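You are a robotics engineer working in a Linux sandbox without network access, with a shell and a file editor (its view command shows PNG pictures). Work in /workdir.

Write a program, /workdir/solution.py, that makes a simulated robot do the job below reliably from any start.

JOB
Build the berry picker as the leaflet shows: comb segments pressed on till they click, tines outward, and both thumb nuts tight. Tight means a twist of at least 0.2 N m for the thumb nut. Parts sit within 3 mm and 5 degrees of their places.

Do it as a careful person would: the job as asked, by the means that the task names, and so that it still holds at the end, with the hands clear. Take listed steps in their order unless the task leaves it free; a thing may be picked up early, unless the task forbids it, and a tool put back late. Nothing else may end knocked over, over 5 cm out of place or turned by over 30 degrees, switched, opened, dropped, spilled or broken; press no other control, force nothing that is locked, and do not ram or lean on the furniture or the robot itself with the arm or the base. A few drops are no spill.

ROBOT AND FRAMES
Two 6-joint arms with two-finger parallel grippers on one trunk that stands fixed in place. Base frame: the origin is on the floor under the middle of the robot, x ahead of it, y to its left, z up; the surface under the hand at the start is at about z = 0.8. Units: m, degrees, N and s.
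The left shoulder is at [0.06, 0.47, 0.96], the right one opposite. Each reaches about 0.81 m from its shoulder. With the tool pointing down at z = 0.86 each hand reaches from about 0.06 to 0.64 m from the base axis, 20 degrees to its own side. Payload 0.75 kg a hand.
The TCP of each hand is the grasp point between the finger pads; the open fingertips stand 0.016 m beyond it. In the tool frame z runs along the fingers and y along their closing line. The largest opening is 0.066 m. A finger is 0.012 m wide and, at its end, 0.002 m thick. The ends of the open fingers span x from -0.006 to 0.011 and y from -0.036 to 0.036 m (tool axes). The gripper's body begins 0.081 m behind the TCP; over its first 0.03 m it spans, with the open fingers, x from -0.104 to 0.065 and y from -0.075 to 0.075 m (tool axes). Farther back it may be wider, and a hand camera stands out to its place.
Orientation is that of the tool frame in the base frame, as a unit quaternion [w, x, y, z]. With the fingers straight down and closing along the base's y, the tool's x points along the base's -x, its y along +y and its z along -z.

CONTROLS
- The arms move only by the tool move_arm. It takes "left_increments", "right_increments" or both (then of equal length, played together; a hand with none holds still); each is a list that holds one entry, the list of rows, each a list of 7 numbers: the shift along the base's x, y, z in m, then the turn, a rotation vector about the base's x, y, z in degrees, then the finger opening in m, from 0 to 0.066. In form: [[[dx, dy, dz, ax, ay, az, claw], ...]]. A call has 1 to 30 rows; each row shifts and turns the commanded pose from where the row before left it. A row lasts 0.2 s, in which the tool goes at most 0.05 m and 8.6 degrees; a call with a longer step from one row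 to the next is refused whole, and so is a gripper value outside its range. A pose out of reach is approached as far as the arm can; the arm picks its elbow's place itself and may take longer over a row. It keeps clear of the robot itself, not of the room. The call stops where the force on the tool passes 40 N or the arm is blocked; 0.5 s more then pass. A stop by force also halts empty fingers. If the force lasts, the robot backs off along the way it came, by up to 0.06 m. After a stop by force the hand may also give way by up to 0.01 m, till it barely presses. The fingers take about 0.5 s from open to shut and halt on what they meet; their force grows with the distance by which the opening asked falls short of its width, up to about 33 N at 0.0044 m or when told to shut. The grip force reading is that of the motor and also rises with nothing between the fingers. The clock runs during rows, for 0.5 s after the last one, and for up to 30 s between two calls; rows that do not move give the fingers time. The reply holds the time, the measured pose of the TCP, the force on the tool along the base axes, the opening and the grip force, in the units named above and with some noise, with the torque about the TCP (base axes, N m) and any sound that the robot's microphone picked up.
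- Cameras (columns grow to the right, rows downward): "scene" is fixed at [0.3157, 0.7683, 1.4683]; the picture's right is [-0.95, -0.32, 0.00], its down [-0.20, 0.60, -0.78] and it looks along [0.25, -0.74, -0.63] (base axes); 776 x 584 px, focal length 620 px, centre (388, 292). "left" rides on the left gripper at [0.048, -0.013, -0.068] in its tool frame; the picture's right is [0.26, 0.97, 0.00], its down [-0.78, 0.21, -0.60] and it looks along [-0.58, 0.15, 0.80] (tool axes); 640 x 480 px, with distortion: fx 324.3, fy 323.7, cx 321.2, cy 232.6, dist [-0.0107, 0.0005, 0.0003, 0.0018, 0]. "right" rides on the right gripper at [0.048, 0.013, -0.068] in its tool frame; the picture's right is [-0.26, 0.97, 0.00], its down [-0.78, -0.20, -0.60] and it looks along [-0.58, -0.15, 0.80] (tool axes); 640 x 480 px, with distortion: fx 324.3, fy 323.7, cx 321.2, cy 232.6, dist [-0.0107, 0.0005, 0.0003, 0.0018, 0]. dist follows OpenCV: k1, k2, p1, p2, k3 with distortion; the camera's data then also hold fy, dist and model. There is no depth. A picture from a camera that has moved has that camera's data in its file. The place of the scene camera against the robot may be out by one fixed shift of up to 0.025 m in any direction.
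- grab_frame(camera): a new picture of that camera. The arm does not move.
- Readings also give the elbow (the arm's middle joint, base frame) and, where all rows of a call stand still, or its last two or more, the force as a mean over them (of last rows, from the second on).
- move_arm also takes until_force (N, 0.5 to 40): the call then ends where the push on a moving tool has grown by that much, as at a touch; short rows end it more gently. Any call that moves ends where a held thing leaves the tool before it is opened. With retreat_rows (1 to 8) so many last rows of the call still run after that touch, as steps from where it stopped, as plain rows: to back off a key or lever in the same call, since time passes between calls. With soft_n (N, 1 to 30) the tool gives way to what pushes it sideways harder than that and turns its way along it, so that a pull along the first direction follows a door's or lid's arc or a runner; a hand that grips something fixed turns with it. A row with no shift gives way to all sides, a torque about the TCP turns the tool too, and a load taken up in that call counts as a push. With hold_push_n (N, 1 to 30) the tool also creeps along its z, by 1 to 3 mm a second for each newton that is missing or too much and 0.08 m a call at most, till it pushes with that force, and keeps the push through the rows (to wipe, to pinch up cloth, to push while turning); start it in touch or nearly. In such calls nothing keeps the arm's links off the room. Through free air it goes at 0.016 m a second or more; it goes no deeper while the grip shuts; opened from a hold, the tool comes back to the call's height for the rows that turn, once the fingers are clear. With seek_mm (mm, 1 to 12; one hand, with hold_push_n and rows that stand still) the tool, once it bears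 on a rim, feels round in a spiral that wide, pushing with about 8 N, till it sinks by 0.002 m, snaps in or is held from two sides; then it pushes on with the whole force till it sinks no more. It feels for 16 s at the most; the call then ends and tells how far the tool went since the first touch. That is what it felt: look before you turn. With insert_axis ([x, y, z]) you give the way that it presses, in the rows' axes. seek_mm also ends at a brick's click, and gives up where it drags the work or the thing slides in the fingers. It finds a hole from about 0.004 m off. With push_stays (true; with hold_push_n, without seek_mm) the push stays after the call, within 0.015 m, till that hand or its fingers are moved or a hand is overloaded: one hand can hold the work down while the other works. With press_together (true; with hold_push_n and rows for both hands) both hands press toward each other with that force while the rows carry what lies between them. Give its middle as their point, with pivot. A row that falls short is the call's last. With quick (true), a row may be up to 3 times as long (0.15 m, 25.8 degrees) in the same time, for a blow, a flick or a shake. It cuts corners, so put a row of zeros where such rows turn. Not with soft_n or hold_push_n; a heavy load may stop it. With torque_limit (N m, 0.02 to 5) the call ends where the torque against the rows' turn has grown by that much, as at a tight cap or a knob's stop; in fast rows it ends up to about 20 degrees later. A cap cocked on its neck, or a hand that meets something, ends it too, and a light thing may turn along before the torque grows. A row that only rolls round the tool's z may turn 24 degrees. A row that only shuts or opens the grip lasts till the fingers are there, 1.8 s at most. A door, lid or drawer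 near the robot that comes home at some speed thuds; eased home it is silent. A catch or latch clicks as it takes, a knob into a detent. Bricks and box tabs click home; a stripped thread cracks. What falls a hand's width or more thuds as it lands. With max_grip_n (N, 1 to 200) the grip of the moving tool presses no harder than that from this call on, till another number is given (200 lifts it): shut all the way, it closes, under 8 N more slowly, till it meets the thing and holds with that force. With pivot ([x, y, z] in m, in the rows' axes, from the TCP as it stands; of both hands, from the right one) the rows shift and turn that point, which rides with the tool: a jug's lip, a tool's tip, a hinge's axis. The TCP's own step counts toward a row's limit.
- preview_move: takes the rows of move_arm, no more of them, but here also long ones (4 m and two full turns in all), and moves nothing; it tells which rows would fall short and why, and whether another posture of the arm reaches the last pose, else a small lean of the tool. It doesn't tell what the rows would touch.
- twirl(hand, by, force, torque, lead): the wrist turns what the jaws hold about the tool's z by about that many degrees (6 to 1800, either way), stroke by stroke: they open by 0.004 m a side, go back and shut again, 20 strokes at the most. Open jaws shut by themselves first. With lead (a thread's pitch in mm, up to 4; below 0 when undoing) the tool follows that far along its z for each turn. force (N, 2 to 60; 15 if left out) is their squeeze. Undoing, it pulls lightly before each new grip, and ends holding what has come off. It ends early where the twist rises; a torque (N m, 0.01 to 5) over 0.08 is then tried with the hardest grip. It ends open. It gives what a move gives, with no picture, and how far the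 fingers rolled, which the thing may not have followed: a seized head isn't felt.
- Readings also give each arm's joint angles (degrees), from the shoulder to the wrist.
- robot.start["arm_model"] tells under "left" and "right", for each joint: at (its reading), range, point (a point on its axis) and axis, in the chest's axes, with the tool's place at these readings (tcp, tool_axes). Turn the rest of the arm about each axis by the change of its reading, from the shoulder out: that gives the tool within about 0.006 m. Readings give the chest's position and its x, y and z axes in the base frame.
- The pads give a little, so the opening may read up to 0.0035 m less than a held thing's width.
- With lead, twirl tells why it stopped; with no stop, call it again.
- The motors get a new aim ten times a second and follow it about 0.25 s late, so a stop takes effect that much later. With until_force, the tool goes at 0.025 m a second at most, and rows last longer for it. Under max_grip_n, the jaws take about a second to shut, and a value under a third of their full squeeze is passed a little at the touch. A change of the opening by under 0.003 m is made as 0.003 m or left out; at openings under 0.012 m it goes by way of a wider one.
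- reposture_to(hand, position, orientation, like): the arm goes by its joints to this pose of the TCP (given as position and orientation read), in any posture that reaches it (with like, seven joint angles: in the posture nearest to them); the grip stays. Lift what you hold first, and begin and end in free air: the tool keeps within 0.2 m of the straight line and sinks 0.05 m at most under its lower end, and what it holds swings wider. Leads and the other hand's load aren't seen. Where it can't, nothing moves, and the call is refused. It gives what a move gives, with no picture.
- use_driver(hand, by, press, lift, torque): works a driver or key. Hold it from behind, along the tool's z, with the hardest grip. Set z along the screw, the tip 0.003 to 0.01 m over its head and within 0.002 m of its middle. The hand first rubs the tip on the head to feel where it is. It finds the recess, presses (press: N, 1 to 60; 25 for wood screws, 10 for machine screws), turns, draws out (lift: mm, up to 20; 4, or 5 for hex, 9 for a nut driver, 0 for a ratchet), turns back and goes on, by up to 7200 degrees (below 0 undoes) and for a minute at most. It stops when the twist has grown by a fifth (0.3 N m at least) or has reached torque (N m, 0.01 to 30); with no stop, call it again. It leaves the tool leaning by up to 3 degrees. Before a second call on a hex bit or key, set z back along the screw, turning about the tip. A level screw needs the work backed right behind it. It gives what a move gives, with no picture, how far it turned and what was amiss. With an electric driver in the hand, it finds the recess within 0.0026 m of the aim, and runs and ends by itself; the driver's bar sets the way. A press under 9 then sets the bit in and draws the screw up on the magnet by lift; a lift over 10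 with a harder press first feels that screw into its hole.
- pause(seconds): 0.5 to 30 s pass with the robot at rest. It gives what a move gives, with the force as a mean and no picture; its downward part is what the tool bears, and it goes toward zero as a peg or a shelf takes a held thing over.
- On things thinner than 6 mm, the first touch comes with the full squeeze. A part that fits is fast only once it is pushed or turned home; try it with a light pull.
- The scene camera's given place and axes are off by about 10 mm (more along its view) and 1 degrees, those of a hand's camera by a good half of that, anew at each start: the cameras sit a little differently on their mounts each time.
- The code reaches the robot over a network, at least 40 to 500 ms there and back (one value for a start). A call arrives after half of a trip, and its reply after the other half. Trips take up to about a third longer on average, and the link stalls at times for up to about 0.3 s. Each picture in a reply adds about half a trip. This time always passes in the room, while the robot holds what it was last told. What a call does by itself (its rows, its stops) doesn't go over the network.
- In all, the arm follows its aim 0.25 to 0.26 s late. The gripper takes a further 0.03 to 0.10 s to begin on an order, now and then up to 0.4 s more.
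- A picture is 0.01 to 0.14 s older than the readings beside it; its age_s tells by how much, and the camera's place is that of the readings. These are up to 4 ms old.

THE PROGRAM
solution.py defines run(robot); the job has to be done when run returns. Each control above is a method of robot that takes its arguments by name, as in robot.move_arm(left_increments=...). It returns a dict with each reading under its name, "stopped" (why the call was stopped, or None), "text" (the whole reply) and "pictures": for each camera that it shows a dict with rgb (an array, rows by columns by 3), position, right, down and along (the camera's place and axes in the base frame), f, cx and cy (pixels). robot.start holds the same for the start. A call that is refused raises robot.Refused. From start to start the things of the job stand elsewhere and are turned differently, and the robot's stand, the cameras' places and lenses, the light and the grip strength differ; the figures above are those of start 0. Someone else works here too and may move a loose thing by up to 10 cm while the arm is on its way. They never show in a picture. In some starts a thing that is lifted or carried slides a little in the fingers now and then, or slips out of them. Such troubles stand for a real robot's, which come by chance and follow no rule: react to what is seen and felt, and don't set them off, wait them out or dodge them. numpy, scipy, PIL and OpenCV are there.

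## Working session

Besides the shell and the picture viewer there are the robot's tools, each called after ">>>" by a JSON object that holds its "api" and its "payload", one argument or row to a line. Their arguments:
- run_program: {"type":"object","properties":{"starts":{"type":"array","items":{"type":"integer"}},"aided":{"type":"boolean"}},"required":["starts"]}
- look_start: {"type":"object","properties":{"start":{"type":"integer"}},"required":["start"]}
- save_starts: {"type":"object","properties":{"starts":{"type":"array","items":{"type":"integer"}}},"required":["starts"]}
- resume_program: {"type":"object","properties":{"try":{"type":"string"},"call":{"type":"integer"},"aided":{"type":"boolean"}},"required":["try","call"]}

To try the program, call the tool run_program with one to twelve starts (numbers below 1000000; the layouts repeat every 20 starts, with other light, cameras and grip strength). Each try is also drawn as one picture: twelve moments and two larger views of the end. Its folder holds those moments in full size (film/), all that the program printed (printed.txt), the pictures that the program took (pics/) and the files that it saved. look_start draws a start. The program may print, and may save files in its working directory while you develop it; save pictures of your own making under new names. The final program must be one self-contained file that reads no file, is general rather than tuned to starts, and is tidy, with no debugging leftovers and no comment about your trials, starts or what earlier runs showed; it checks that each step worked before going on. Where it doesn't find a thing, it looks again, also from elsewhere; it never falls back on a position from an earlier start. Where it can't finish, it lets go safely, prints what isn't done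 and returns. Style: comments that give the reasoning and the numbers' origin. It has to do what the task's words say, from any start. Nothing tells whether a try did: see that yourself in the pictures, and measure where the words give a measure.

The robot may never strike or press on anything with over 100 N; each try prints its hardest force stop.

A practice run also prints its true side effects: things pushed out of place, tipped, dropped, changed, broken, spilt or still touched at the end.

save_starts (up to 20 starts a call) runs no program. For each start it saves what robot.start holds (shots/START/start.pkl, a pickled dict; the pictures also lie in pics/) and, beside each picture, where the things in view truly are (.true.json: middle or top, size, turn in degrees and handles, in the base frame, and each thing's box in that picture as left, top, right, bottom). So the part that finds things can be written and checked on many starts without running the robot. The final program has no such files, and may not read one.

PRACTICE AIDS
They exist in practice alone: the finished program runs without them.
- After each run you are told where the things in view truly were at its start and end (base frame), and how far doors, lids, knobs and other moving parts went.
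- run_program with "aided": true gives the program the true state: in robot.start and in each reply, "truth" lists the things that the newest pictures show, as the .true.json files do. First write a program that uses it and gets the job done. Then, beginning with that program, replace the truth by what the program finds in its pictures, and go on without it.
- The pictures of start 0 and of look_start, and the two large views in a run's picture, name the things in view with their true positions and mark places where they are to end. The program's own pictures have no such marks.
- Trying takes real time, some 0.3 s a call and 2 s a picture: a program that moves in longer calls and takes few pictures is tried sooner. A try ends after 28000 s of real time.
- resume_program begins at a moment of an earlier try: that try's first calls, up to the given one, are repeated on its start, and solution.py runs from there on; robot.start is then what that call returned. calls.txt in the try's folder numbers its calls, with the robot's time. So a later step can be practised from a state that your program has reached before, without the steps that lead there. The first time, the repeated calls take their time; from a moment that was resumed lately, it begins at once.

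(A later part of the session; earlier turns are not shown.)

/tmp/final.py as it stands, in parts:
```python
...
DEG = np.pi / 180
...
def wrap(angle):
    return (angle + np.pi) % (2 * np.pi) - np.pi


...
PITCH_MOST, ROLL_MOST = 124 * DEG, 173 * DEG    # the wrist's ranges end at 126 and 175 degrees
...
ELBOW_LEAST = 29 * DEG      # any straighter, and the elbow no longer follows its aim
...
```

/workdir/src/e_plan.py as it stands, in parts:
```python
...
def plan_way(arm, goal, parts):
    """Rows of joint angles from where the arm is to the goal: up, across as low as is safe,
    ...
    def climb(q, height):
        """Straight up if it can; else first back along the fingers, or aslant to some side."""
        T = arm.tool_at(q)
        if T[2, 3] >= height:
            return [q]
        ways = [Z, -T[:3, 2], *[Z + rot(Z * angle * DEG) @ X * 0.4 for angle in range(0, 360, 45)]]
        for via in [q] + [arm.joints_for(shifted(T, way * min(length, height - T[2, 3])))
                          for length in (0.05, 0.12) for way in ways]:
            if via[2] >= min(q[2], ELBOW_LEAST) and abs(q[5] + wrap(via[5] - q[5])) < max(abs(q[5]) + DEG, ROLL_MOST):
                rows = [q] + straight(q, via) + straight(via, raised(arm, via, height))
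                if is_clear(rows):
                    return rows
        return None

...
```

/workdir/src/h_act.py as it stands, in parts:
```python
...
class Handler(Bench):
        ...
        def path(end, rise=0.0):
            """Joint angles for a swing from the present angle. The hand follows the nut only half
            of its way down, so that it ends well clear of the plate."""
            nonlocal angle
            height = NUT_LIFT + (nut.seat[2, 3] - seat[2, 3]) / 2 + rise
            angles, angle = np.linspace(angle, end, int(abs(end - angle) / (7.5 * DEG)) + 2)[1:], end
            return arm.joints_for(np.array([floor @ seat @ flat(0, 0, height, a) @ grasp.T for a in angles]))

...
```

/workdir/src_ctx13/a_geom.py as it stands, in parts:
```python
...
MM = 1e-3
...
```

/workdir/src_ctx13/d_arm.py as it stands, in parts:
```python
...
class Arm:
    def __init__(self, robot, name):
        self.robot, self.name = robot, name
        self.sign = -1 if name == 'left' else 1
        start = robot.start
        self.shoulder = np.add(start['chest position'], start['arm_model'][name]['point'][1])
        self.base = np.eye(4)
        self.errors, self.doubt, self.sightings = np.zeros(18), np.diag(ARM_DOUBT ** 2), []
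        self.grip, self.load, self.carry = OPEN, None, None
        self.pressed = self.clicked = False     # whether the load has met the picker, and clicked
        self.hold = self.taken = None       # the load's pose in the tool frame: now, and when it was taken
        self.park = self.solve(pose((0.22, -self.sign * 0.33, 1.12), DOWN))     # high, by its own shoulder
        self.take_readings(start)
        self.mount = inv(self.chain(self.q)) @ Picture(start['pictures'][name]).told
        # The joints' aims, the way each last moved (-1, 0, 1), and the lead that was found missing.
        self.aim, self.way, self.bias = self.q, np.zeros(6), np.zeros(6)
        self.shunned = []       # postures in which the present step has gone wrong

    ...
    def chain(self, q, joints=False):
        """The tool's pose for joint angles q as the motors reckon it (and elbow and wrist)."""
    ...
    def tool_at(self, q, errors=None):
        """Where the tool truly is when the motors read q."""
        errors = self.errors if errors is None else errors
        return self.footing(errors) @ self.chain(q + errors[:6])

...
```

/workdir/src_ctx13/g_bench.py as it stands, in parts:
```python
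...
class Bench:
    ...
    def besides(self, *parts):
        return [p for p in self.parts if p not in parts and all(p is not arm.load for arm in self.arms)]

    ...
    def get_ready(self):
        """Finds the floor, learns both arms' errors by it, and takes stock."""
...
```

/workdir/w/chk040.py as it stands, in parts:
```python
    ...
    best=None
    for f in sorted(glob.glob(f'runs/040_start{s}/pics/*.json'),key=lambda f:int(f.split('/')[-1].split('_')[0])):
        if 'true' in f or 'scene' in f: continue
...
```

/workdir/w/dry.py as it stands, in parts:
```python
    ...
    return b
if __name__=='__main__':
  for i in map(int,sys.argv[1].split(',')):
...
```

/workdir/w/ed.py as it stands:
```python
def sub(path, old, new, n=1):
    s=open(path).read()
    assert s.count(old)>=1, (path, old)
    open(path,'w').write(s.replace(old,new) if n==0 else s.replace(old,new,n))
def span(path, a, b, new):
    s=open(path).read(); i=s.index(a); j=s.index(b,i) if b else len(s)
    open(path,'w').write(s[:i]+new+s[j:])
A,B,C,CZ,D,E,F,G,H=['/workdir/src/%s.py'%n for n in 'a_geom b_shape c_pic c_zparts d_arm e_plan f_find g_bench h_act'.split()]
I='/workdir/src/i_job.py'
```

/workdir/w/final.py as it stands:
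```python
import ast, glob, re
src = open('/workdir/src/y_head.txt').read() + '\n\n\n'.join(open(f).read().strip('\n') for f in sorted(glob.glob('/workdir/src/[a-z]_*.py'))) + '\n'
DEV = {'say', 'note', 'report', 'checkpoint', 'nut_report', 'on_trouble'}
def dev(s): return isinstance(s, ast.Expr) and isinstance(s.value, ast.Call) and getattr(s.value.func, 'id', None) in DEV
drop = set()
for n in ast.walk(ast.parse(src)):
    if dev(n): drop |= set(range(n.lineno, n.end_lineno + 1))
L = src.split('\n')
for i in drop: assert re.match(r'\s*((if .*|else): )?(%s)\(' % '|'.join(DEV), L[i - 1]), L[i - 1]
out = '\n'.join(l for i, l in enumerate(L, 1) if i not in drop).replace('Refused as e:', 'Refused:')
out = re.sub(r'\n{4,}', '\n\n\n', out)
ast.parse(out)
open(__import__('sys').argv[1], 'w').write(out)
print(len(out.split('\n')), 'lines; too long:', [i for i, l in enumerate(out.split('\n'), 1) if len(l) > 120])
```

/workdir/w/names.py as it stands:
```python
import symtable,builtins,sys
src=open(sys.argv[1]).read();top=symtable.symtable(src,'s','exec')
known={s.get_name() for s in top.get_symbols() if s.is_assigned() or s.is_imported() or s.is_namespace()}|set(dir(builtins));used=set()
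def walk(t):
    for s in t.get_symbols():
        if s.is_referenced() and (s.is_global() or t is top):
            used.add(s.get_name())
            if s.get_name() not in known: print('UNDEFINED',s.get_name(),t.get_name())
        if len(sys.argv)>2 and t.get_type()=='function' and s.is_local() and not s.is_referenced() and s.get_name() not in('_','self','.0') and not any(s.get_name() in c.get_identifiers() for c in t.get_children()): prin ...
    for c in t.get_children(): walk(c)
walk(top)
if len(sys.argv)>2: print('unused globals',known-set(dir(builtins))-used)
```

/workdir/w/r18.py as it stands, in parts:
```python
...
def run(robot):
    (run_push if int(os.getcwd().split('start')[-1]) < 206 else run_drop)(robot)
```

```bash
cd /workdir/w && cat > e81.py <<'E'
from ed import *
sub(E,'''            if via[2] >= min(q[2], ELBOW_LEAST) and abs(q[5] + wrap(via[5] - q[5])) < max(abs(q[5]) + DEG, ROLL_MOST):''','''            if via is q or (via[2] >= min(q[2], ELBOW_LEAST) and abs(q[5] + wrap(via[5] - q[5])) < ROLL_MOST):''')
E
python e81.py; cd /workdir && python w/final.py solution.py && python w/names.py solution.py; grep -n "say(\|note(\|report(\|checkpoint\|brief(\|SC\b" solution.py; python -c "import pyflakes" 2>&1; cp solution.py w/final_v3.py; python - <<'E'
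import ast,re
s=open('/workdir/solution.py').read();t=ast.parse(s)
names=[n.name for n in ast.walk(t) if isinstance(n,(ast.FunctionDef,ast.ClassDef))]+[x.id for n in t.body if isinstance(n,ast.Assign) for y in n.targets for x in ast.walk(y) if isinstance(x,ast.Name)]
print([n for n in names if len(re.findall(r'\b%s\b'%n,s))<2])
E
```

```text
2629 lines; too long: []
Traceback (most recent call last):
  File "<string>", line 1, in <module>
    import pyflakes
ModuleNotFoundError: No module named 'pyflakes'
[]
```

>>> {"api": "run_program", "payload": {
  "starts": [3000,3001,3002,3003,3004,3005,3006,3007,3008,3009,3010,3011]
}}

```text
start 3000: the program ran to its end; ended at 1493 s after 827 calls; force stops 0; side effects: none; picture: runs/045_start3000/film.png
truly, at the start (base frame, m): clamp bar middle [0.485, -0.265, 0.829], turned -90.0 degrees; picker side middle [0.555, 0.285, 0.852], turned -90.0 degrees; picker side middle [0.555, 0.225, 0.852], turned -90.0 degrees; picker back middle [0.605, -0.245, 0.852], turned -90.0 degrees; berry gate middle [0.555, -0.245, 0.847], turned -90.0 degrees; handle plate middle [0.376, -0.284, 0.84], turned -143.0 degrees; comb segment middle [0.497, 0.362, 0.824], turned 112.0 degrees; comb segment middle [0.368, 0.363, 0.824], turned 119.0 degrees; comb segment middle [0.375, -0.052, 0.824], turned -13.0 degrees; comb segment middle [0.403, 0.235, 0.824], turned 78.0 degrees; comb segment middle [0.464, 0.13, 0.824], turned -113.0 degrees; comb segment middle [0.347, 0.122, 0.824], turned 79.0 degrees; thumb nut middle [0.295, -0.163, 0.823], turned -102.0 degrees; thumb nut middle [0.521, -0.095, 0.823], turned -1.0 degrees; picker floor middle [0.475, 0.005, 0.862], turned -90.0 degrees; picker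 work board middle [0.495, 0.005, 0.807], turned -90.0 degrees
truly, at the end (base frame, m): clamp bar middle [0.39, -0.01, 0.839], turned 89.0 degrees; picker side middle [0.445, 0.051, 0.856], turned -91.0 degrees; picker side middle [0.442, -0.072, 0.856], turned -92.0 degrees; berry gate middle [0.414, -0.011, 0.86], turned -91.0 degrees; handle plate middle [0.455, -0.011, 0.912], turned 89.0 degrees; comb segment middle [0.35, -0.036, 0.834], turned -91.0 degrees; comb segment middle [0.351, 0.0, 0.834], turned -91.0 degrees; comb segment middle [0.352, 0.036, 0.834], turned -91.0 degrees; comb segment middle [0.35, -0.054, 0.834], turned -91.0 degrees; comb segment middle [0.351, -0.018, 0.834], turned -91.0 degrees; comb segment middle [0.351, 0.018, 0.834], turned -91.0 degrees; thumb nut middle [0.454, -0.073, 0.903], turned 155.0 degrees; thumb nut middle [0.456, 0.05, 0.903], turned -50.0 degrees; grow bag rim middle [0.479, 0.586, 0.993]; open grow bag middle [0.479, 0.586, 0.876], turned -90.0 degrees
In its place: comb segment
In its place: comb segment
In its place: comb segment
In its place: comb segment
In its place: comb segment
In its place: comb segment
In its place: clamp bar
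In its place: side
In its place: side
In its place: back
In its place: gate
In its place: handle plate
In its place: thumb nut
The thumb nut is tight, at about 0.32 N m.
In its place: thumb nut
The thumb nut is tight, at about 0.36 N m.
The gate hangs 1.1 mm off the middle.
The berry picker is built.

start 3001: the program ran to its end; ended at 1481 s after 902 calls; force stops 0; side effects: none; picture: runs/045_start3001/film.png
truly, at the start (base frame, m): clamp bar middle [0.485, -0.365, 0.829], turned -90.0 degrees; picker side middle [0.555, 0.185, 0.852], turned -90.0 degrees; picker side middle [0.555, 0.125, 0.852], turned -90.0 degrees; picker back middle [0.605, -0.345, 0.852], turned -90.0 degrees; berry gate middle [0.555, -0.345, 0.847], turned -90.0 degrees; handle plate middle [0.385, -0.375, 0.84], turned -90.0 degrees; comb segment middle [0.394, 0.257, 0.824], turned -90.0 degrees; comb segment middle [0.394, 0.209, 0.824], turned -90.0 degrees; comb segment middle [0.344, -0.07, 0.824], turned -107.0 degrees; comb segment middle [0.488, 0.05, 0.824], turned 174.0 degrees; comb segment middle [0.397, 0.117, 0.824], turned 6.0 degrees; comb segment middle [0.394, 0.017, 0.824], turned -90.0 degrees; thumb nut middle [0.325, -0.188, 0.823], turned -140.0 degrees; thumb nut middle [0.356, -0.134, 0.823], turned 16.0 degrees; picker floor middle [0.475, -0.095, 0.862], turned -90.0 degrees; picker work board middle [0.495, -0.095, 0.807], turned -90.0 degrees
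truly, at the end (base frame, m): clamp bar middle [0.39, -0.071, 0.839], turned -85.0 degrees; picker side middle [0.45, -0.127, 0.856], turned -85.0 degrees; picker side middle [0.439, -0.005, 0.856], turned -84.0 degrees; berry gate middle [0.415, -0.067, 0.86], turned 95.0 degrees; handle plate middle [0.455, -0.066, 0.912], turned 96.0 degrees; comb segment middle [0.356, -0.119, 0.834], turned -85.0 degrees; comb segment middle [0.354, -0.102, 0.834], turned -85.0 degrees; comb segment middle [0.347, -0.03, 0.834], turned -85.0 degrees; comb segment middle [0.349, -0.048, 0.834], turned -85.0 degrees; comb segment middle [0.351, -0.066, 0.834], turned -85.0 degrees; comb segment middle [0.352, -0.084, 0.834], turned -85.0 degrees; thumb nut middle [0.45, -0.004, 0.903], turned -130.0 degrees; thumb nut middle [0.461, -0.126, 0.903], turned 3.0 degrees; grow bag rim middle [0.479, 0.486, 0.993]; open grow bag middle [0.479, 0.486, 0.876], turned -90.0 degrees
In its place: comb segment
In its place: comb segment
In its place: comb segment
In its place: comb segment
In its place: comb segment
In its place: comb segment
In its place: clamp bar
In its place: side
In its place: side
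In its place: back
In its place: gate
In its place: handle plate
In its place: thumb nut
The thumb nut is tight, at about 0.38 N m.
In its place: thumb nut
The thumb nut is tight, at about 0.33 N m.
The gate hangs 0.9 mm off the middle.
The berry picker is built.

start 3002: the program ran to its end; ended at 1416 s after 850 calls; force stops 0; side effects: none; picture: runs/045_start3002/film.png
truly, at the start (base frame, m): clamp bar middle [0.435, -0.315, 0.829], turned -90.0 degrees; picker side middle [0.505, 0.235, 0.852], turned -90.0 degrees; picker side middle [0.505, 0.175, 0.852], turned -90.0 degrees; picker back middle [0.555, -0.295, 0.852], turned -90.0 degrees; berry gate middle [0.505, -0.295, 0.847], turned -90.0 degrees; handle plate middle [0.314, -0.358, 0.84], turned -156.0 degrees; comb segment middle [0.397, 0.311, 0.824], turned 80.0 degrees; comb segment middle [0.501, 0.104, 0.824], turned 58.0 degrees; comb segment middle [0.345, 0.211, 0.824], turned -90.0 degrees; comb segment middle [0.288, 0.166, 0.824], turned -84.0 degrees; comb segment middle [0.345, 0.115, 0.824], turned -90.0 degrees; comb segment middle [0.288, -0.161, 0.824], turned -89.0 degrees; thumb nut middle [0.282, -0.089, 0.823], turned -2.0 degrees; thumb nut middle [0.25, 0.032, 0.823], turned -71.0 degrees; picker floor middle [0.425, -0.045, 0.862], turned -90.0 degrees; picker work board middle [0.445, -0.045, 0.807], turned -90.0 degrees
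truly, at the end (base frame, m): clamp bar middle [0.373, -0.04, 0.839], turned -87.0 degrees; picker side middle [0.431, -0.098, 0.856], turned -88.0 degrees; picker side middle [0.424, 0.025, 0.856], turned -87.0 degrees; berry gate middle [0.397, -0.039, 0.86], turned 93.0 degrees; handle plate middle [0.438, -0.036, 0.912], turned -87.0 degrees; comb segment middle [0.336, -0.069, 0.834], turned -87.0 degrees; comb segment middle [0.337, -0.087, 0.834], turned -87.0 degrees; comb segment middle [0.335, -0.051, 0.834], turned -87.0 degrees; comb segment middle [0.332, 0.003, 0.834], turned -87.0 degrees; comb segment middle [0.334, -0.033, 0.834], turned -87.0 degrees; comb segment middle [0.333, -0.015, 0.834], turned -87.0 degrees; thumb nut middle [0.442, -0.098, 0.903], turned -10.0 degrees; thumb nut middle [0.435, 0.025, 0.903], turned 141.0 degrees; grow bag rim middle [0.429, 0.536, 0.993]; open grow bag middle [0.429, 0.536, 0.876], turned -90.0 degrees; back wall block middle [0.528, -0.295, 0.824], turned -90.0 degrees
In its place: comb segment
In its place: comb segment
In its place: comb segment
In its place: comb segment
In its place: comb segment
In its place: comb segment
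In its place: clamp bar
In its place: side
In its place: side
In its place: back
In its place: gate
In its place: handle plate
In its place: thumb nut
The thumb nut is tight, at about 0.33 N m.
In its place: thumb nut
The thumb nut is tight, at about 0.37 N m.
The gate hangs 1.1 mm off the middle.
The berry picker is built.

start 3003: the program ran to its end; ended at 1519 s after 848 calls; force stops 0; side effects: none; picture: runs/045_start3003/film.png
truly, at the start (base frame, m): clamp bar middle [0.435, -0.315, 0.829], turned -90.0 degrees; picker side middle [0.505, 0.235, 0.852], turned -90.0 degrees; picker side middle [0.505, 0.175, 0.852], turned -90.0 degrees; picker back middle [0.555, -0.295, 0.852], turned -90.0 degrees; berry gate middle [0.505, -0.295, 0.847], turned -90.0 degrees; handle plate middle [0.319, -0.319, 0.84], turned -54.0 degrees; comb segment middle [0.285, 0.296, 0.824], turned -101.0 degrees; comb segment middle [0.331, -0.007, 0.824], turned 9.0 degrees; comb segment middle [0.345, 0.211, 0.824], turned -90.0 degrees; comb segment middle [0.4, 0.305, 0.824], turned -73.0 degrees; comb segment middle [0.472, 0.082, 0.824], turned 77.0 degrees; comb segment middle [0.286, -0.175, 0.824], turned 82.0 degrees; thumb nut middle [0.452, -0.166, 0.823], turned -62.0 degrees; thumb nut middle [0.278, 0.022, 0.823], turned 128.0 degrees; picker floor middle [0.425, -0.045, 0.862], turned -90.0 degrees; picker work board middle [0.445, -0.045, 0.807], turned -90.0 degrees
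truly, at the end (base frame, m): clamp bar middle [0.374, -0.045, 0.839], turned -90.0 degrees; picker side middle [0.428, -0.106, 0.856], turned -89.0 degrees; picker side middle [0.428, 0.017, 0.856], turned -90.0 degrees; berry gate middle [0.398, -0.044, 0.86], turned 90.0 degrees; handle plate middle [0.439, -0.045, 0.912], turned 90.0 degrees; comb segment middle [0.335, -0.072, 0.834], turned -90.0 degrees; comb segment middle [0.334, 0.0, 0.834], turned -90.0 degrees; comb segment middle [0.335, -0.054, 0.834], turned -90.0 degrees; comb segment middle [0.335, -0.09, 0.834], turned -90.0 degrees; comb segment middle [0.335, -0.036, 0.834], turned -90.0 degrees; comb segment middle [0.335, -0.018, 0.834], turned -90.0 degrees; thumb nut middle [0.439, 0.017, 0.903], turned 171.0 degrees; grow bag rim middle [0.429, 0.536, 0.993]; open grow bag middle [0.429, 0.536, 0.876], turned -90.0 degrees; back wall block middle [0.528, -0.295, 0.824], turned -89.0 degrees; side wall block middle [0.515, 0.205, 0.824], turned 0.0 degrees
Trying again: the comb segment is not where it was
In its place: comb segment
In its place: comb segment
In its place: comb segment
In its place: comb segment
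In its place: comb segment
In its place: comb segment
In its place: clamp bar
In its place: side
In its place: side
In its place: back
In its place: gate
In its place: handle plate
In its place: thumb nut
The thumb nut is tight, at about 0.34 N m.
In its place: thumb nut
The thumb nut is tight, at about 0.34 N m.
The gate hangs 0.5 mm off the middle.
The berry picker is built.

start 3004: the program ran to its end; ended at 1597 s after 847 calls; force stops 0; side effects: none; picture: runs/045_start3004/film.png
truly, at the start (base frame, m): clamp bar middle [0.426, -0.256, 0.829], turned 78.0 degrees; picker side middle [0.505, 0.235, 0.852], turned -90.0 degrees; picker side middle [0.505, 0.175, 0.852], turned -90.0 degrees; picker back middle [0.555, -0.295, 0.852], turned -90.0 degrees; berry gate middle [0.505, -0.295, 0.847], turned -90.0 degrees; handle plate middle [0.335, -0.325, 0.84], turned -90.0 degrees; comb segment middle [0.386, 0.304, 0.824], turned -79.0 degrees; comb segment middle [0.345, 0.259, 0.824], turned -90.0 degrees; comb segment middle [0.495, 0.066, 0.824], turned 98.0 degrees; comb segment middle [0.254, 0.27, 0.824], turned -173.0 degrees; comb segment middle [0.345, 0.115, 0.824], turned -90.0 degrees; comb segment middle [0.38, 0.069, 0.824], turned 78.0 degrees; thumb nut middle [0.317, 0.022, 0.823], turned -180.0 degrees; thumb nut middle [0.247, -0.21, 0.823], turned 138.0 degrees; picker floor middle [0.425, -0.045, 0.862], turned -90.0 degrees; picker work board middle [0.445, -0.045, 0.807], turned -90.0 degrees
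truly, at the end (base frame, m): clamp bar middle [0.369, -0.036, 0.839], turned -90.0 degrees; picker side middle [0.424, 0.026, 0.856], turned -90.0 degrees; picker side middle [0.423, -0.097, 0.856], turned -91.0 degrees; berry gate middle [0.394, -0.036, 0.86], turned 90.0 degrees; handle plate middle [0.434, -0.036, 0.912], turned 90.0 degrees; comb segment middle [0.33, -0.081, 0.834], turned -90.0 degrees; comb segment middle [0.33, -0.045, 0.834], turned -90.0 degrees; comb segment middle [0.33, -0.063, 0.834], turned -90.0 degrees; comb segment middle [0.331, -0.009, 0.834], turned -90.0 degrees; comb segment middle [0.331, 0.009, 0.834], turned -90.0 degrees; comb segment middle [0.33, -0.027, 0.834], turned -90.0 degrees; thumb nut middle [0.435, 0.025, 0.903], turned -157.0 degrees; grow bag rim middle [0.429, 0.536, 0.993]; open grow bag middle [0.429, 0.536, 0.876], turned -90.0 degrees; back wall block middle [0.527, -0.295, 0.824], turned -90.0 degrees; side wall block middle [0.515, 0.206, 0.824], turned 0.0 degrees
In its place: comb segment
In its place: comb segment
In its place: comb segment
In its place: comb segment
In its place: comb segment
In its place: comb segment
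In its place: clamp bar
In its place: side
In its place: side
In its place: back
In its place: gate
In its place: handle plate
In its place: thumb nut
The thumb nut is tight, at about 0.38 N m.
In its place: thumb nut
The thumb nut is tight, at about 0.35 N m.
The gate hangs 0.8 mm off the middle.
The berry picker is built.

start 3005: the program ran to its end; ended at 1891 s after 1010 calls; force stops 0; side effects: none; picture: runs/045_start3005/film.png
truly, at the start (base frame, m): clamp bar middle [0.526, -0.411, 0.829], turned 117.0 degrees; picker side middle [0.605, 0.185, 0.852], turned -90.0 degrees; picker side middle [0.605, 0.125, 0.852], turned -90.0 degrees; picker back middle [0.655, -0.345, 0.852], turned -90.0 degrees; berry gate middle [0.605, -0.345, 0.847], turned -90.0 degrees; handle plate middle [0.395, -0.295, 0.84], turned 94.0 degrees; comb segment middle [0.462, 0.308, 0.809], turned -87.0 degrees; comb segment middle [0.414, 0.109, 0.824], turned -90.0 degrees; comb segment middle [0.361, 0.253, 0.824], turned -29.0 degrees; comb segment middle [0.37, -0.086, 0.824], turned -25.0 degrees; comb segment middle [0.506, 0.209, 0.824], turned -165.0 degrees; comb segment middle [0.445, 0.017, 0.824], turned -90.0 degrees; thumb nut middle [0.51, -0.252, 0.823], turned 137.0 degrees; thumb nut middle [0.524, 0.049, 0.823], turned 77.0 degrees; picker floor middle [0.525, -0.095, 0.862], turned -90.0 degrees; picker work board middle [0.545, -0.095, 0.807], turned -90.0 degrees
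truly, at the end (base frame, m): clamp bar middle [0.383, -0.05, 0.839], turned -83.0 degrees; picker side middle [0.43, 0.019, 0.856], turned -84.0 degrees; picker side middle [0.444, -0.104, 0.856], turned -82.0 degrees; berry gate middle [0.407, -0.045, 0.86], turned 97.0 degrees; handle plate middle [0.448, -0.041, 0.912], turned -83.0 degrees; comb segment middle [0.351, -0.099, 0.834], turned -83.0 degrees; comb segment middle [0.344, -0.045, 0.834], turned -83.0 degrees; comb segment middle [0.346, -0.063, 0.834], turned -83.0 degrees; comb segment middle [0.34, -0.01, 0.834], turned -83.0 degrees; comb segment middle [0.348, -0.081, 0.834], turned -83.0 degrees; comb segment middle [0.342, -0.028, 0.834], turned -83.0 degrees; thumb nut middle [0.441, 0.019, 0.903], turned 59.0 degrees; thumb nut middle [0.456, -0.103, 0.903], turned -179.0 degrees; grow bag rim middle [0.529, 0.486, 0.993]; open grow bag middle [0.529, 0.486, 0.876], turned -90.0 degrees
Trying again: the comb segment is not where it was
In its place: comb segment
In its place: comb segment
In its place: comb segment
In its place: comb segment
In its place: comb segment
In its place: comb segment
Trying again: the clamp bar has slipped out of the fingers
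In its place: clamp bar
In its place: side
In its place: side
In its place: back
In its place: gate
In its place: handle plate
In its place: thumb nut
The thumb nut is tight, at about 0.36 N m.
In its place: thumb nut
The thumb nut is tight, at about 0.34 N m.
The gate hangs 1.1 mm off the middle.
The berry picker is built.

start 3006: the program ran to its end; ended at 198 s after 63 calls; force stops 1, the hardest at 44 N; side effects: none; picture: runs/045_start3006/film.png
truly, at the start (base frame, m): clamp bar middle [0.435, -0.215, 0.829], turned -90.0 degrees; picker side middle [0.505, 0.335, 0.852], turned -90.0 degrees; picker side middle [0.505, 0.275, 0.852], turned -90.0 degrees; picker back middle [0.555, -0.195, 0.852], turned -90.0 degrees; berry gate middle [0.505, -0.195, 0.847], turned -90.0 degrees; handle plate middle [0.317, -0.272, 0.84], turned -179.0 degrees; comb segment middle [0.344, 0.407, 0.824], turned -90.0 degrees; comb segment middle [0.344, 0.359, 0.824], turned -90.0 degrees; comb segment middle [0.344, 0.311, 0.824], turned -90.0 degrees; comb segment middle [0.342, 0.264, 0.824], turned -104.0 degrees; comb segment middle [0.358, 0.178, 0.824], turned -138.0 degrees; comb segment middle [0.268, 0.065, 0.824], turned 29.0 degrees; thumb nut middle [0.322, -0.076, 0.823], turned 170.0 degrees; thumb nut middle [0.462, -0.097, 0.823], turned 142.0 degrees; picker floor middle [0.425, 0.055, 0.862], turned -90.0 degrees; picker work board middle [0.445, 0.055, 0.807], turned -90.0 degrees
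truly, at the end (base frame, m): clamp bar middle [0.435, -0.215, 0.829], turned -90.0 degrees; picker side middle [0.505, 0.335, 0.852], turned -90.0 degrees; picker side middle [0.505, 0.275, 0.852], turned -90.0 degrees; picker back middle [0.555, -0.195, 0.852], turned -90.0 degrees; berry gate middle [0.505, -0.195, 0.847], turned -90.0 degrees; handle plate middle [0.317, -0.272, 0.84], turned -179.0 degrees; comb segment middle [0.344, 0.407, 0.824], turned -90.0 degrees; comb segment middle [0.344, 0.359, 0.824], turned -90.0 degrees; comb segment middle [0.344, 0.311, 0.824], turned -90.0 degrees; comb segment middle [0.342, 0.264, 0.824], turned -104.0 degrees; comb segment middle [0.358, 0.178, 0.824], turned -138.0 degrees; comb segment middle [0.268, 0.065, 0.824], turned 29.0 degrees; thumb nut middle [0.322, -0.076, 0.823], turned 170.0 degrees; thumb nut middle [0.462, -0.097, 0.823], turned 142.0 degrees; grow bag rim middle [0.438, 0.644, 0.993]; side wall block middle [0.515, 0.305, 0.824], turned 0.0 degrees
Giving up: the left arm was stopped on its way
Not done: 6 x comb segment not built in; 1 x clamp bar not built in; 2 x side not built in; 1 x back not built in; 1 x gate not built in; 1 x handle plate not built in; 2 x thumb nut not built in

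start 3007: the program ran to its end; ended at 1535 s after 854 calls; force stops 0; side effects: none; picture: runs/045_start3007/film.png
truly, at the start (base frame, m): clamp bar middle [0.444, -0.353, 0.822], turned -104.0 degrees; picker side middle [0.505, 0.285, 0.852], turned -90.0 degrees; picker side middle [0.505, 0.225, 0.852], turned -90.0 degrees; picker back middle [0.555, -0.245, 0.852], turned -90.0 degrees; berry gate middle [0.505, -0.245, 0.847], turned -90.0 degrees; handle plate middle [0.336, -0.295, 0.84], turned 88.0 degrees; comb segment middle [0.38, 0.375, 0.824], turned -113.0 degrees; comb segment middle [0.302, 0.319, 0.824], turned 87.0 degrees; comb segment middle [0.393, 0.252, 0.824], turned 21.0 degrees; comb segment middle [0.477, 0.137, 0.824], turned 48.0 degrees; comb segment middle [0.289, 0.205, 0.824], turned -78.0 degrees; comb segment middle [0.31, 0.114, 0.824], turned -146.0 degrees; thumb nut middle [0.337, -0.187, 0.823], turned 14.0 degrees; thumb nut middle [0.258, 0.012, 0.823], turned -90.0 degrees; picker floor middle [0.425, 0.005, 0.862], turned -90.0 degrees; picker work board middle [0.445, 0.005, 0.807], turned -90.0 degrees
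truly, at the end (base frame, m): clamp bar middle [0.367, 0.002, 0.839], turned 85.0 degrees; picker side middle [0.427, 0.057, 0.856], turned -94.0 degrees; picker side middle [0.415, -0.065, 0.856], turned -94.0 degrees; berry gate middle [0.391, 0.0, 0.86], turned 84.0 degrees; handle plate middle [0.432, -0.005, 0.912], turned -96.0 degrees; comb segment middle [0.324, -0.039, 0.834], turned -95.0 degrees; comb segment middle [0.326, -0.021, 0.834], turned -95.0 degrees; comb segment middle [0.333, 0.051, 0.834], turned -95.0 degrees; comb segment middle [0.329, 0.015, 0.834], turned -95.0 degrees; comb segment middle [0.331, 0.033, 0.834], turned -95.0 degrees; comb segment middle [0.328, -0.003, 0.834], turned -95.0 degrees; thumb nut middle [0.426, -0.065, 0.903], turned -104.0 degrees; thumb nut middle [0.438, 0.057, 0.903], turned -139.0 degrees; grow bag rim middle [0.429, 0.586, 0.993]; open grow bag middle [0.429, 0.586, 0.876], turned -90.0 degrees; side wall block middle [0.515, 0.256, 0.824], turned -1.0 degrees
In its place: comb segment
In its place: comb segment
In its place: comb segment
In its place: comb segment
In its place: comb segment
In its place: comb segment
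In its place: clamp bar
In its place: side
Trying again: the side has slipped out of the fingers
In its place: side
In its place: back
In its place: gate
In its place: handle plate
Trying again: the thumb nut has slipped out of the fingers
In its place: thumb nut
The thumb nut is tight, at about 0.35 N m.
In its place: thumb nut
The thumb nut is tight, at about 0.33 N m.
The gate hangs 0.3 mm off the middle.
The berry picker is built.

start 3008: the program ran to its end; ended at 1574 s after 841 calls; force stops 0; side effects: none; picture: runs/045_start3008/film.png
truly, at the start (base frame, m): clamp bar middle [0.425, -0.362, 0.829], turned 78.0 degrees; picker side middle [0.505, 0.235, 0.852], turned -90.0 degrees; picker side middle [0.505, 0.175, 0.852], turned -90.0 degrees; picker back middle [0.555, -0.295, 0.852], turned -90.0 degrees; berry gate middle [0.505, -0.295, 0.847], turned -90.0 degrees; handle plate middle [0.321, -0.363, 0.84], turned -85.0 degrees; comb segment middle [0.345, 0.307, 0.824], turned -90.0 degrees; comb segment middle [0.345, 0.259, 0.824], turned -90.0 degrees; comb segment middle [0.292, 0.044, 0.824], turned 84.0 degrees; comb segment middle [0.302, 0.155, 0.824], turned 130.0 degrees; comb segment middle [0.459, 0.112, 0.824], turned 89.0 degrees; comb segment middle [0.44, 0.07, 0.824], turned -88.0 degrees; thumb nut middle [0.346, -0.217, 0.823], turned -59.0 degrees; thumb nut middle [0.259, -0.199, 0.823], turned 73.0 degrees; picker floor middle [0.425, -0.045, 0.862], turned -90.0 degrees; picker work board middle [0.445, -0.045, 0.807], turned -90.0 degrees
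truly, at the end (base frame, m): clamp bar middle [0.373, -0.046, 0.839], turned -92.0 degrees; picker side middle [0.425, -0.11, 0.856], turned -91.0 degrees; picker side middle [0.429, 0.013, 0.856], turned -91.0 degrees; berry gate middle [0.397, -0.047, 0.86], turned 88.0 degrees; handle plate middle [0.439, -0.048, 0.912], turned 88.0 degrees; comb segment middle [0.333, -0.09, 0.834], turned -92.0 degrees; comb segment middle [0.333, -0.072, 0.834], turned -92.0 degrees; comb segment middle [0.335, -0.018, 0.834], turned -92.0 degrees; comb segment middle [0.336, 0.0, 0.834], turned -92.0 degrees; comb segment middle [0.334, -0.036, 0.834], turned -92.0 degrees; comb segment middle [0.334, -0.054, 0.834], turned -92.0 degrees; thumb nut middle [0.44, 0.013, 0.903], turned 37.0 degrees; thumb nut middle [0.436, -0.11, 0.903], turned 53.0 degrees; grow bag rim middle [0.429, 0.536, 0.993]; open grow bag middle [0.429, 0.536, 0.876], turned -90.0 degrees; back wall block middle [0.528, -0.295, 0.824], turned -90.0 degrees
In its place: comb segment
In its place: comb segment
In its place: comb segment
In its place: comb segment
In its place: comb segment
In its place: comb segment
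In its place: clamp bar
In its place: side
In its place: side
In its place: back
In its place: gate
In its place: handle plate
In its place: thumb nut
The thumb nut is tight, at about 0.38 N m.
In its place: thumb nut
The thumb nut is tight, at about 0.33 N m.
The gate hangs 0.1 mm off the middle.
The berry picker is built.

start 3009: the program ran to its end; ended at 1396 s after 851 calls; force stops 0; side effects: none; picture: runs/045_start3009/film.png
truly, at the start (base frame, m): clamp bar middle [0.443, -0.29, 0.829], turned 81.0 degrees; picker side middle [0.505, 0.235, 0.852], turned -90.0 degrees; picker side middle [0.505, 0.175, 0.852], turned -90.0 degrees; picker back middle [0.555, -0.295, 0.852], turned -90.0 degrees; berry gate middle [0.505, -0.295, 0.847], turned -90.0 degrees; handle plate middle [0.335, -0.325, 0.84], turned -90.0 degrees; comb segment middle [0.267, 0.287, 0.824], turned 178.0 degrees; comb segment middle [0.421, 0.321, 0.824], turned -121.0 degrees; comb segment middle [0.362, 0.205, 0.824], turned -76.0 degrees; comb segment middle [0.252, -0.027, 0.824], turned 169.0 degrees; comb segment middle [0.252, 0.138, 0.824], turned 165.0 degrees; comb segment middle [0.345, 0.067, 0.824], turned -90.0 degrees; thumb nut middle [0.26, -0.224, 0.823], turned -99.0 degrees; thumb nut middle [0.282, -0.152, 0.823], turned 84.0 degrees; picker floor middle [0.425, -0.045, 0.862], turned -90.0 degrees; picker work board middle [0.445, -0.045, 0.807], turned -90.0 degrees
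truly, at the end (base frame, m): clamp bar middle [0.372, -0.041, 0.839], turned -84.0 degrees; picker side middle [0.431, -0.097, 0.856], turned -85.0 degrees; picker side middle [0.42, 0.026, 0.856], turned -85.0 degrees; berry gate middle [0.396, -0.039, 0.86], turned 95.0 degrees; handle plate middle [0.437, -0.034, 0.912], turned 95.0 degrees; comb segment middle [0.336, -0.072, 0.834], turned -84.0 degrees; comb segment middle [0.337, -0.09, 0.834], turned -84.0 degrees; comb segment middle [0.332, -0.036, 0.834], turned -84.0 degrees; comb segment middle [0.33, -0.018, 0.834], turned -84.0 degrees; comb segment middle [0.334, -0.054, 0.834], turned -84.0 degrees; comb segment middle [0.329, 0.0, 0.834], turned -84.0 degrees; thumb nut middle [0.431, 0.027, 0.903], turned -16.0 degrees; thumb nut middle [0.443, -0.096, 0.903], turned 54.0 degrees; grow bag rim middle [0.429, 0.536, 0.993]; open grow bag middle [0.429, 0.536, 0.876], turned -90.0 degrees; back wall block middle [0.529, -0.295, 0.824], turned -90.0 degrees
In its place: comb segment
In its place: comb segment
In its place: comb segment
In its place: comb segment
In its place: comb segment
In its place: comb segment
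In its place: clamp bar
In its place: side
In its place: side
In its place: back
In its place: gate
In its place: handle plate
In its place: thumb nut
The thumb nut is tight, at about 0.35 N m.
In its place: thumb nut
The thumb nut is tight, at about 0.34 N m.
The gate hangs 0.7 mm off the middle.
The berry picker is built.

start 3010: the program ran to its end; ended at 1428 s after 866 calls; force stops 0; side effects: none; picture: runs/045_start3010/film.png
truly, at the start (base frame, m): clamp bar middle [0.485, -0.265, 0.829], turned -90.0 degrees; picker side middle [0.555, 0.285, 0.852], turned -90.0 degrees; picker side middle [0.555, 0.225, 0.852], turned -90.0 degrees; picker back middle [0.605, -0.245, 0.852], turned -90.0 degrees; berry gate middle [0.555, -0.245, 0.847], turned -90.0 degrees; handle plate middle [0.363, -0.366, 0.84], turned 165.0 degrees; comb segment middle [0.392, 0.26, 0.824], turned -70.0 degrees; comb segment middle [0.395, 0.309, 0.824], turned -90.0 degrees; comb segment middle [0.331, 0.065, 0.824], turned -72.0 degrees; comb segment middle [0.395, 0.213, 0.824], turned -90.0 degrees; comb segment middle [0.499, -0.095, 0.824], turned -77.0 degrees; comb segment middle [0.48, 0.148, 0.824], turned -4.0 degrees; thumb nut middle [0.312, -0.195, 0.823], turned 60.0 degrees; thumb nut middle [0.375, -0.02, 0.823], turned 140.0 degrees; picker floor middle [0.475, 0.005, 0.862], turned -90.0 degrees; picker work board middle [0.495, 0.005, 0.807], turned -90.0 degrees
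truly, at the end (base frame, m): clamp bar middle [0.397, -0.005, 0.839], turned -96.0 degrees; picker side middle [0.458, 0.05, 0.856], turned -96.0 degrees; picker side middle [0.444, -0.072, 0.856], turned -96.0 degrees; berry gate middle [0.421, -0.008, 0.86], turned -96.0 degrees; handle plate middle [0.462, -0.012, 0.912], turned -96.0 degrees; comb segment middle [0.362, 0.026, 0.834], turned -96.0 degrees; comb segment middle [0.358, -0.01, 0.834], turned -96.0 degrees; comb segment middle [0.364, 0.044, 0.834], turned -96.0 degrees; comb segment middle [0.36, 0.008, 0.834], turned -96.0 degrees; comb segment middle [0.356, -0.028, 0.834], turned -96.0 degrees; comb segment middle [0.354, -0.045, 0.834], turned -96.0 degrees; thumb nut middle [0.469, 0.049, 0.903], turned -166.0 degrees; thumb nut middle [0.456, -0.073, 0.903], turned 39.0 degrees; grow bag rim middle [0.479, 0.586, 0.993]; open grow bag middle [0.479, 0.586, 0.876], turned -90.0 degrees
In its place: comb segment
In its place: comb segment
In its place: comb segment
In its place: comb segment
In its place: comb segment
In its place: comb segment
In its place: clamp bar
In its place: side
In its place: side
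In its place: back
In its place: gate
In its place: handle plate
In its place: thumb nut
The thumb nut is tight, at about 0.41 N m.
In its place: thumb nut
The thumb nut is tight, at about 0.34 N m.
The gate hangs 0.7 mm off the middle.
The berry picker is built.

start 3011: the program ran to its end; ended at 1591 s after 861 calls; force stops 0; side effects: none; picture: runs/045_start3011/film.png
truly, at the start (base frame, m): clamp bar middle [0.435, -0.315, 0.829], turned -90.0 degrees; picker side middle [0.505, 0.235, 0.852], turned -90.0 degrees; picker side middle [0.505, 0.175, 0.852], turned -90.0 degrees; picker back middle [0.555, -0.295, 0.852], turned -90.0 degrees; berry gate middle [0.505, -0.295, 0.847], turned -90.0 degrees; handle plate middle [0.33, -0.341, 0.84], turned -117.0 degrees; comb segment middle [0.283, 0.298, 0.824], turned 12.0 degrees; comb segment middle [0.497, 0.313, 0.824], turned 102.0 degrees; comb segment middle [0.365, 0.266, 0.824], turned 107.0 degrees; comb segment middle [0.345, 0.163, 0.824], turned -90.0 degrees; comb segment middle [0.282, -0.067, 0.824], turned 79.0 degrees; comb segment middle [0.345, 0.067, 0.824], turned -90.0 degrees; thumb nut middle [0.326, 0.012, 0.823], turned 11.0 degrees; thumb nut middle [0.379, 0.11, 0.823], turned 166.0 degrees; picker floor middle [0.425, -0.045, 0.862], turned -90.0 degrees; picker work board middle [0.445, -0.045, 0.807], turned -90.0 degrees
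truly, at the end (base frame, m): clamp bar middle [0.37, -0.038, 0.839], turned -89.0 degrees; picker side middle [0.423, 0.025, 0.856], turned -90.0 degrees; picker side middle [0.425, -0.098, 0.856], turned -91.0 degrees; berry gate middle [0.394, -0.038, 0.86], turned 91.0 degrees; handle plate middle [0.435, -0.037, 0.912], turned 90.0 degrees; comb segment middle [0.332, -0.083, 0.834], turned -89.0 degrees; comb segment middle [0.331, -0.029, 0.834], turned -89.0 degrees; comb segment middle [0.331, -0.011, 0.834], turned -89.0 degrees; comb segment middle [0.331, -0.047, 0.834], turned -89.0 degrees; comb segment middle [0.331, 0.007, 0.834], turned -89.0 degrees; comb segment middle [0.332, -0.065, 0.834], turned -89.0 degrees; thumb nut middle [0.436, -0.099, 0.903], turned 137.0 degrees; thumb nut middle [0.435, 0.024, 0.903], turned -130.0 degrees; grow bag rim middle [0.429, 0.536, 0.993]; open grow bag middle [0.429, 0.536, 0.876], turned -90.0 degrees; back wall block middle [0.529, -0.295, 0.824], turned -90.0 degrees
In its place: comb segment
In its place: comb segment
In its place: comb segment
In its place: comb segment
In its place: comb segment
In its place: comb segment
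In its place: clamp bar
In its place: side
In its place: side
In its place: back
In its place: gate
In its place: handle plate
In its place: thumb nut
The thumb nut is tight, at about 0.36 N m.
In its place: thumb nut
The thumb nut is tight, at about 0.37 N m.
The gate hangs 0.7 mm off the middle.
The berry picker is built.
```

View /workdir/runs/045_start3006/film.png

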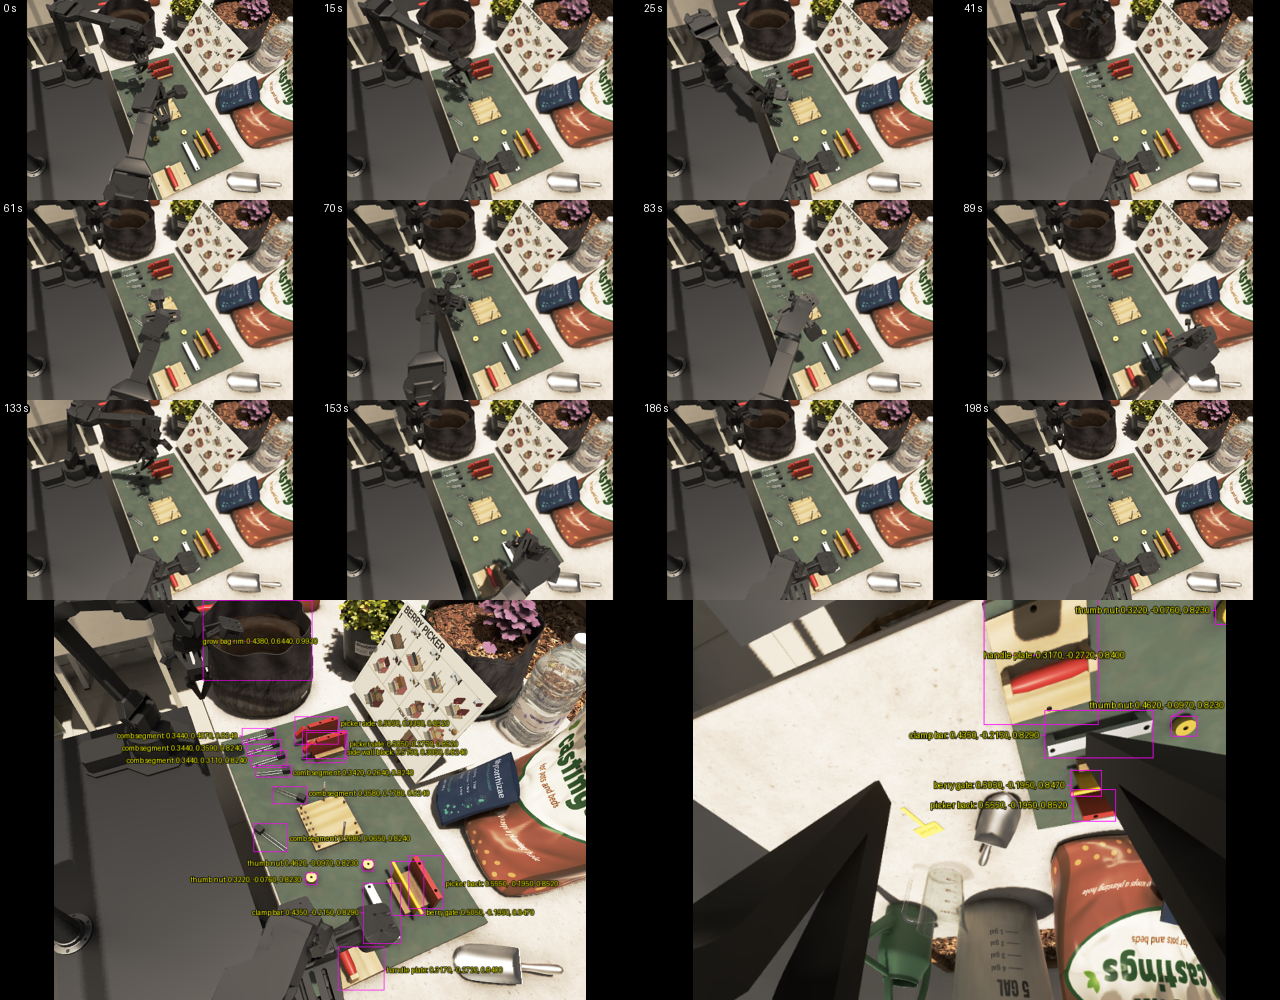

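```bash
cd /workdir; cat runs/045_start3006/calls.txt | tr '\n' ';'; ls runs/045_start3006/pics | tr '\n' ' '; cat runs/045_start3006/pics/$(ls runs/045_start3006/pics | grep left.json | tail -1); mkdir -p keep && cp -r runs/045_start3006 keep/
```

```text
1 1.5 s reposture_to;2 3.4 s reposture_to;3 6.9 s move_arm;4 7.1 s grab_frame;5 15.0 s move_arm;6 15.2 s grab_frame;7 18.6 s move_arm;8 18.8 s grab_frame;9 24.9 s move_arm;10 25.1 s grab_frame;11 28.6 s move_arm;12 28.8 s grab_frame;13 32.9 s move_arm;14 33.1 s grab_frame;15 37.6 s move_arm;16 37.8 s grab_frame;17 40.8 s move_arm;18 41.0 s grab_frame;19 45.4 s move_arm;20 45.6 s grab_frame;21 49.4 s move_arm;22 53.3 s move_arm;23 53.6 s grab_frame;24 60.6 s move_arm;25 60.8 s grab_frame;26 64.4 s move_arm;27 64.6 s grab_frame;28 69.9 s move_arm;29 70.1 s grab_frame;30 74.9 s move_arm;31 75.1 s grab_frame;32 79.1 s move_arm;33 79.3 s grab_frame;34 82.7 s move_arm;35 82.8 s grab_frame;36 86.0 s move_arm;37 86.2 s grab_frame;38 89.1 s move_arm;39 89.3 s grab_frame;40 124.5 s move_arm;41 128.4 s move_arm;42 128.6 s grab_frame;43 132.6 s move_arm;44 132.8 s grab_frame;45 135.2 s move_arm;46 135.4 s grab_frame;47 139.1 s move_arm;48 139.2 s grab_frame;49 143.1 s move_arm;50 147.2 s move_arm;51 147.4 s grab_frame;52 149.9 s move_arm;53 150.1 s grab_frame;54 152.7 s move_arm;55 152.9 s grab_frame;56 155.9 s move_arm;57 156.1 s grab_frame;58 186.2 s move_arm;59 190.0 s move_arm;60 190.9 s reposture_to;61 192.6 s move_arm;62 196.6 s move_arm;63 197.8 s move_arm;000_left.json 000_left.png 000_right.json 000_right.png 000_scene.json 000_scene.png 005_left.json 005_left.png 008_left.json 008_left.png 010_left.json 010_left.png 013_left.json 013_left.png 015_left.json 015_left.png 018_left.json 018_left.png 020_left.json 020_left.png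 023_left.json 023_left.png 025_left.json 025_left.png 029_right.json 029_right.png 032_right.json 032_right.png 034_right.json 034_right.png 037_right.json 037_right.png 039_right.json 039_right.png 042_right.json 042_right.png 045_right.json 045_right.png 047_right.json 047_right.png 050_right.json 050_right.png 054_left.json 054_left.png 057_left.json 057_left.png 059_left.json 059_left.png 061_left.json 061_left.png 065_right.json 065_right.png 067_right.json 067_right.png 070_right.json 070_right.png 072_right.json 072_right.png {"position": [0.536, 0.3446, 1.1312], "right": [-0.999, -0.0392, 0.0229], "down": [-0.0357, 0.9894, 0.1409], "along": [-0.0282, 0.14, -0.9898], "f": 324.3, "cx": 321.2, "cy": 232.6, "fy": 323.7, "dist": [-0.0107, 0.0005, 0.0003, 0.0018, 0], "model": "radial", "age_s": 0.079}
```

```bash
cd /workdir/w && cat > replay.py <<'E'
# replays get_ready on the pictures of an unaided run
from eng import *
import eng, sys, json, time
def load(f):
    d=json.load(open(f)); d['rgb']=cv2.imread(f[:-5]+'.png')[...,::-1].copy(); return d
class Out(BaseException): pass
class Fake:
    def __init__(s,run,most=999):
        n=int(run.split('start')[-1]); s.start=pickle.load(open(f'/workdir/shots/{n%20}/start.pkl','rb'))
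        for c in ('left','right'): s.start['pictures'][c]=load(f'{run}/pics/000_{c}.json')
        s.files=sorted([f for f in glob.glob(run+'/pics/*.json') if '/000_' not in f and 'true' not in f and 'scene' not in f],key=lambda f:int(f.split('/')[-1].split('_')[0]))[:most]
    def grab_frame(s,camera):
        if not s.files or camera not in s.files[0].split('/')[-1]: raise Out()
        return dict(pictures={camera:load(s.files.pop(0))})
class Re(Builder):
    def travel(s,arm,q):
        way=plan_way(arm,q,s.besides()); s.last=(arm,way); arm.q=q; arm.gap=arm.grip-.0001
ALL=[]
def ph(s):
    p=plain_photo(s); s.q=p.q; ALL.append(p); return p
Arm.photo=ph
def replay(run,most=999):
    n=int(run.split('start')[-1]); r=Fake(run,most)
    if os.path.exists(f'/workdir/shots/{n}/start.pkl'): r.start=pickle.load(open(f'/workdir/shots/{n}/start.pkl','rb'))
    else: r.start=pickle.load(open(f'/workdir/shots/{n%20}/start.pkl','rb'))
    b=Re(r); ALL.clear()
    try: b.get_ready()
    except Out: print('out of pictures')
    return b
if __name__=='__main__':
    b=replay(sys.argv[1]); arm,way=b.last
    print([(p.kind,(p.T[:3,3]/MM).round().tolist()) for p in b.parts])
    print(arm.name); [print((arm.tool_at(q)[:3,3]/MM).round(), arm.chain(q)[:3,3],(q/DEG).round()) for q in way]
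    pickle.dump([(p.rgb,p.camera) for p in ALL],open('/tmp/all.pkl','wb'))
E
python replay.py ../keep/045_start3006 | cut -c1-400
```

```text
Traceback (most recent call last):
  File "/workdir/src/d_arm.py", line 205, in anchor
    self.take_readings(self.robot.reposture_to(
                       ^^^^^^^^^^^^^^^^^^^^^^^
AttributeError: 'Fake' object has no attribute 'reposture_to'

During handling of the above exception, another exception occurred:

Traceback (most recent call last):
  File "/workdir/w/replay.py", line 31, in <module>
    b=replay(sys.argv[1]); arm,way=b.last
  File "/workdir/w/replay.py", line 27, in replay
    try: b.get_ready()
         ~~~~~~~~~~~^^
  File "/workdir/src/g_bench.py", line 341, in get_ready
    arm.anchor(arm.park)
    ~~~~~~~~~~^^^^^^^^^^
  File "/workdir/src/d_arm.py", line 210, in anchor
    except self.robot.Refused as e:
           ^^^^^^^^^^^^^^^^^^
AttributeError: 'Fake' object has no attribute 'Refused'
```

>>> {"api": "save_starts", "payload": {
  "starts": [3000,3001,3002,3003,3004,3005,3006,3007,3008,3009,3010,3011]
}}

```text
shots/3000: start.pkl, pics/000_scene.true.json, pics/000_right.true.json, pics/000_left.true.json
shots/3001: start.pkl, pics/000_scene.true.json, pics/000_right.true.json, pics/000_left.true.json
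shots/3002: start.pkl, pics/000_scene.true.json, pics/000_right.true.json, pics/000_left.true.json
shots/3003: start.pkl, pics/000_scene.true.json, pics/000_right.true.json, pics/000_left.true.json
shots/3004: start.pkl, pics/000_scene.true.json, pics/000_right.true.json, pics/000_left.true.json
shots/3005: start.pkl, pics/000_scene.true.json, pics/000_right.true.json, pics/000_left.true.json
shots/3006: start.pkl, pics/000_scene.true.json, pics/000_right.true.json, pics/000_left.true.json
shots/3007: start.pkl, pics/000_scene.true.json, pics/000_right.true.json, pics/000_left.true.json
shots/3008: start.pkl, pics/000_scene.true.json, pics/000_right.true.json, pics/000_left.true.json
shots/3009: start.pkl, pics/000_scene.true.json, pics/000_right.true.json, pics/000_left.true.json
shots/3010: start.pkl, pics/000_scene.true.json, pics/000_right.true.json, pics/000_left.true.json
shots/3011: start.pkl, pics/000_scene.true.json, pics/000_right.true.json, pics/000_left.true.json
```

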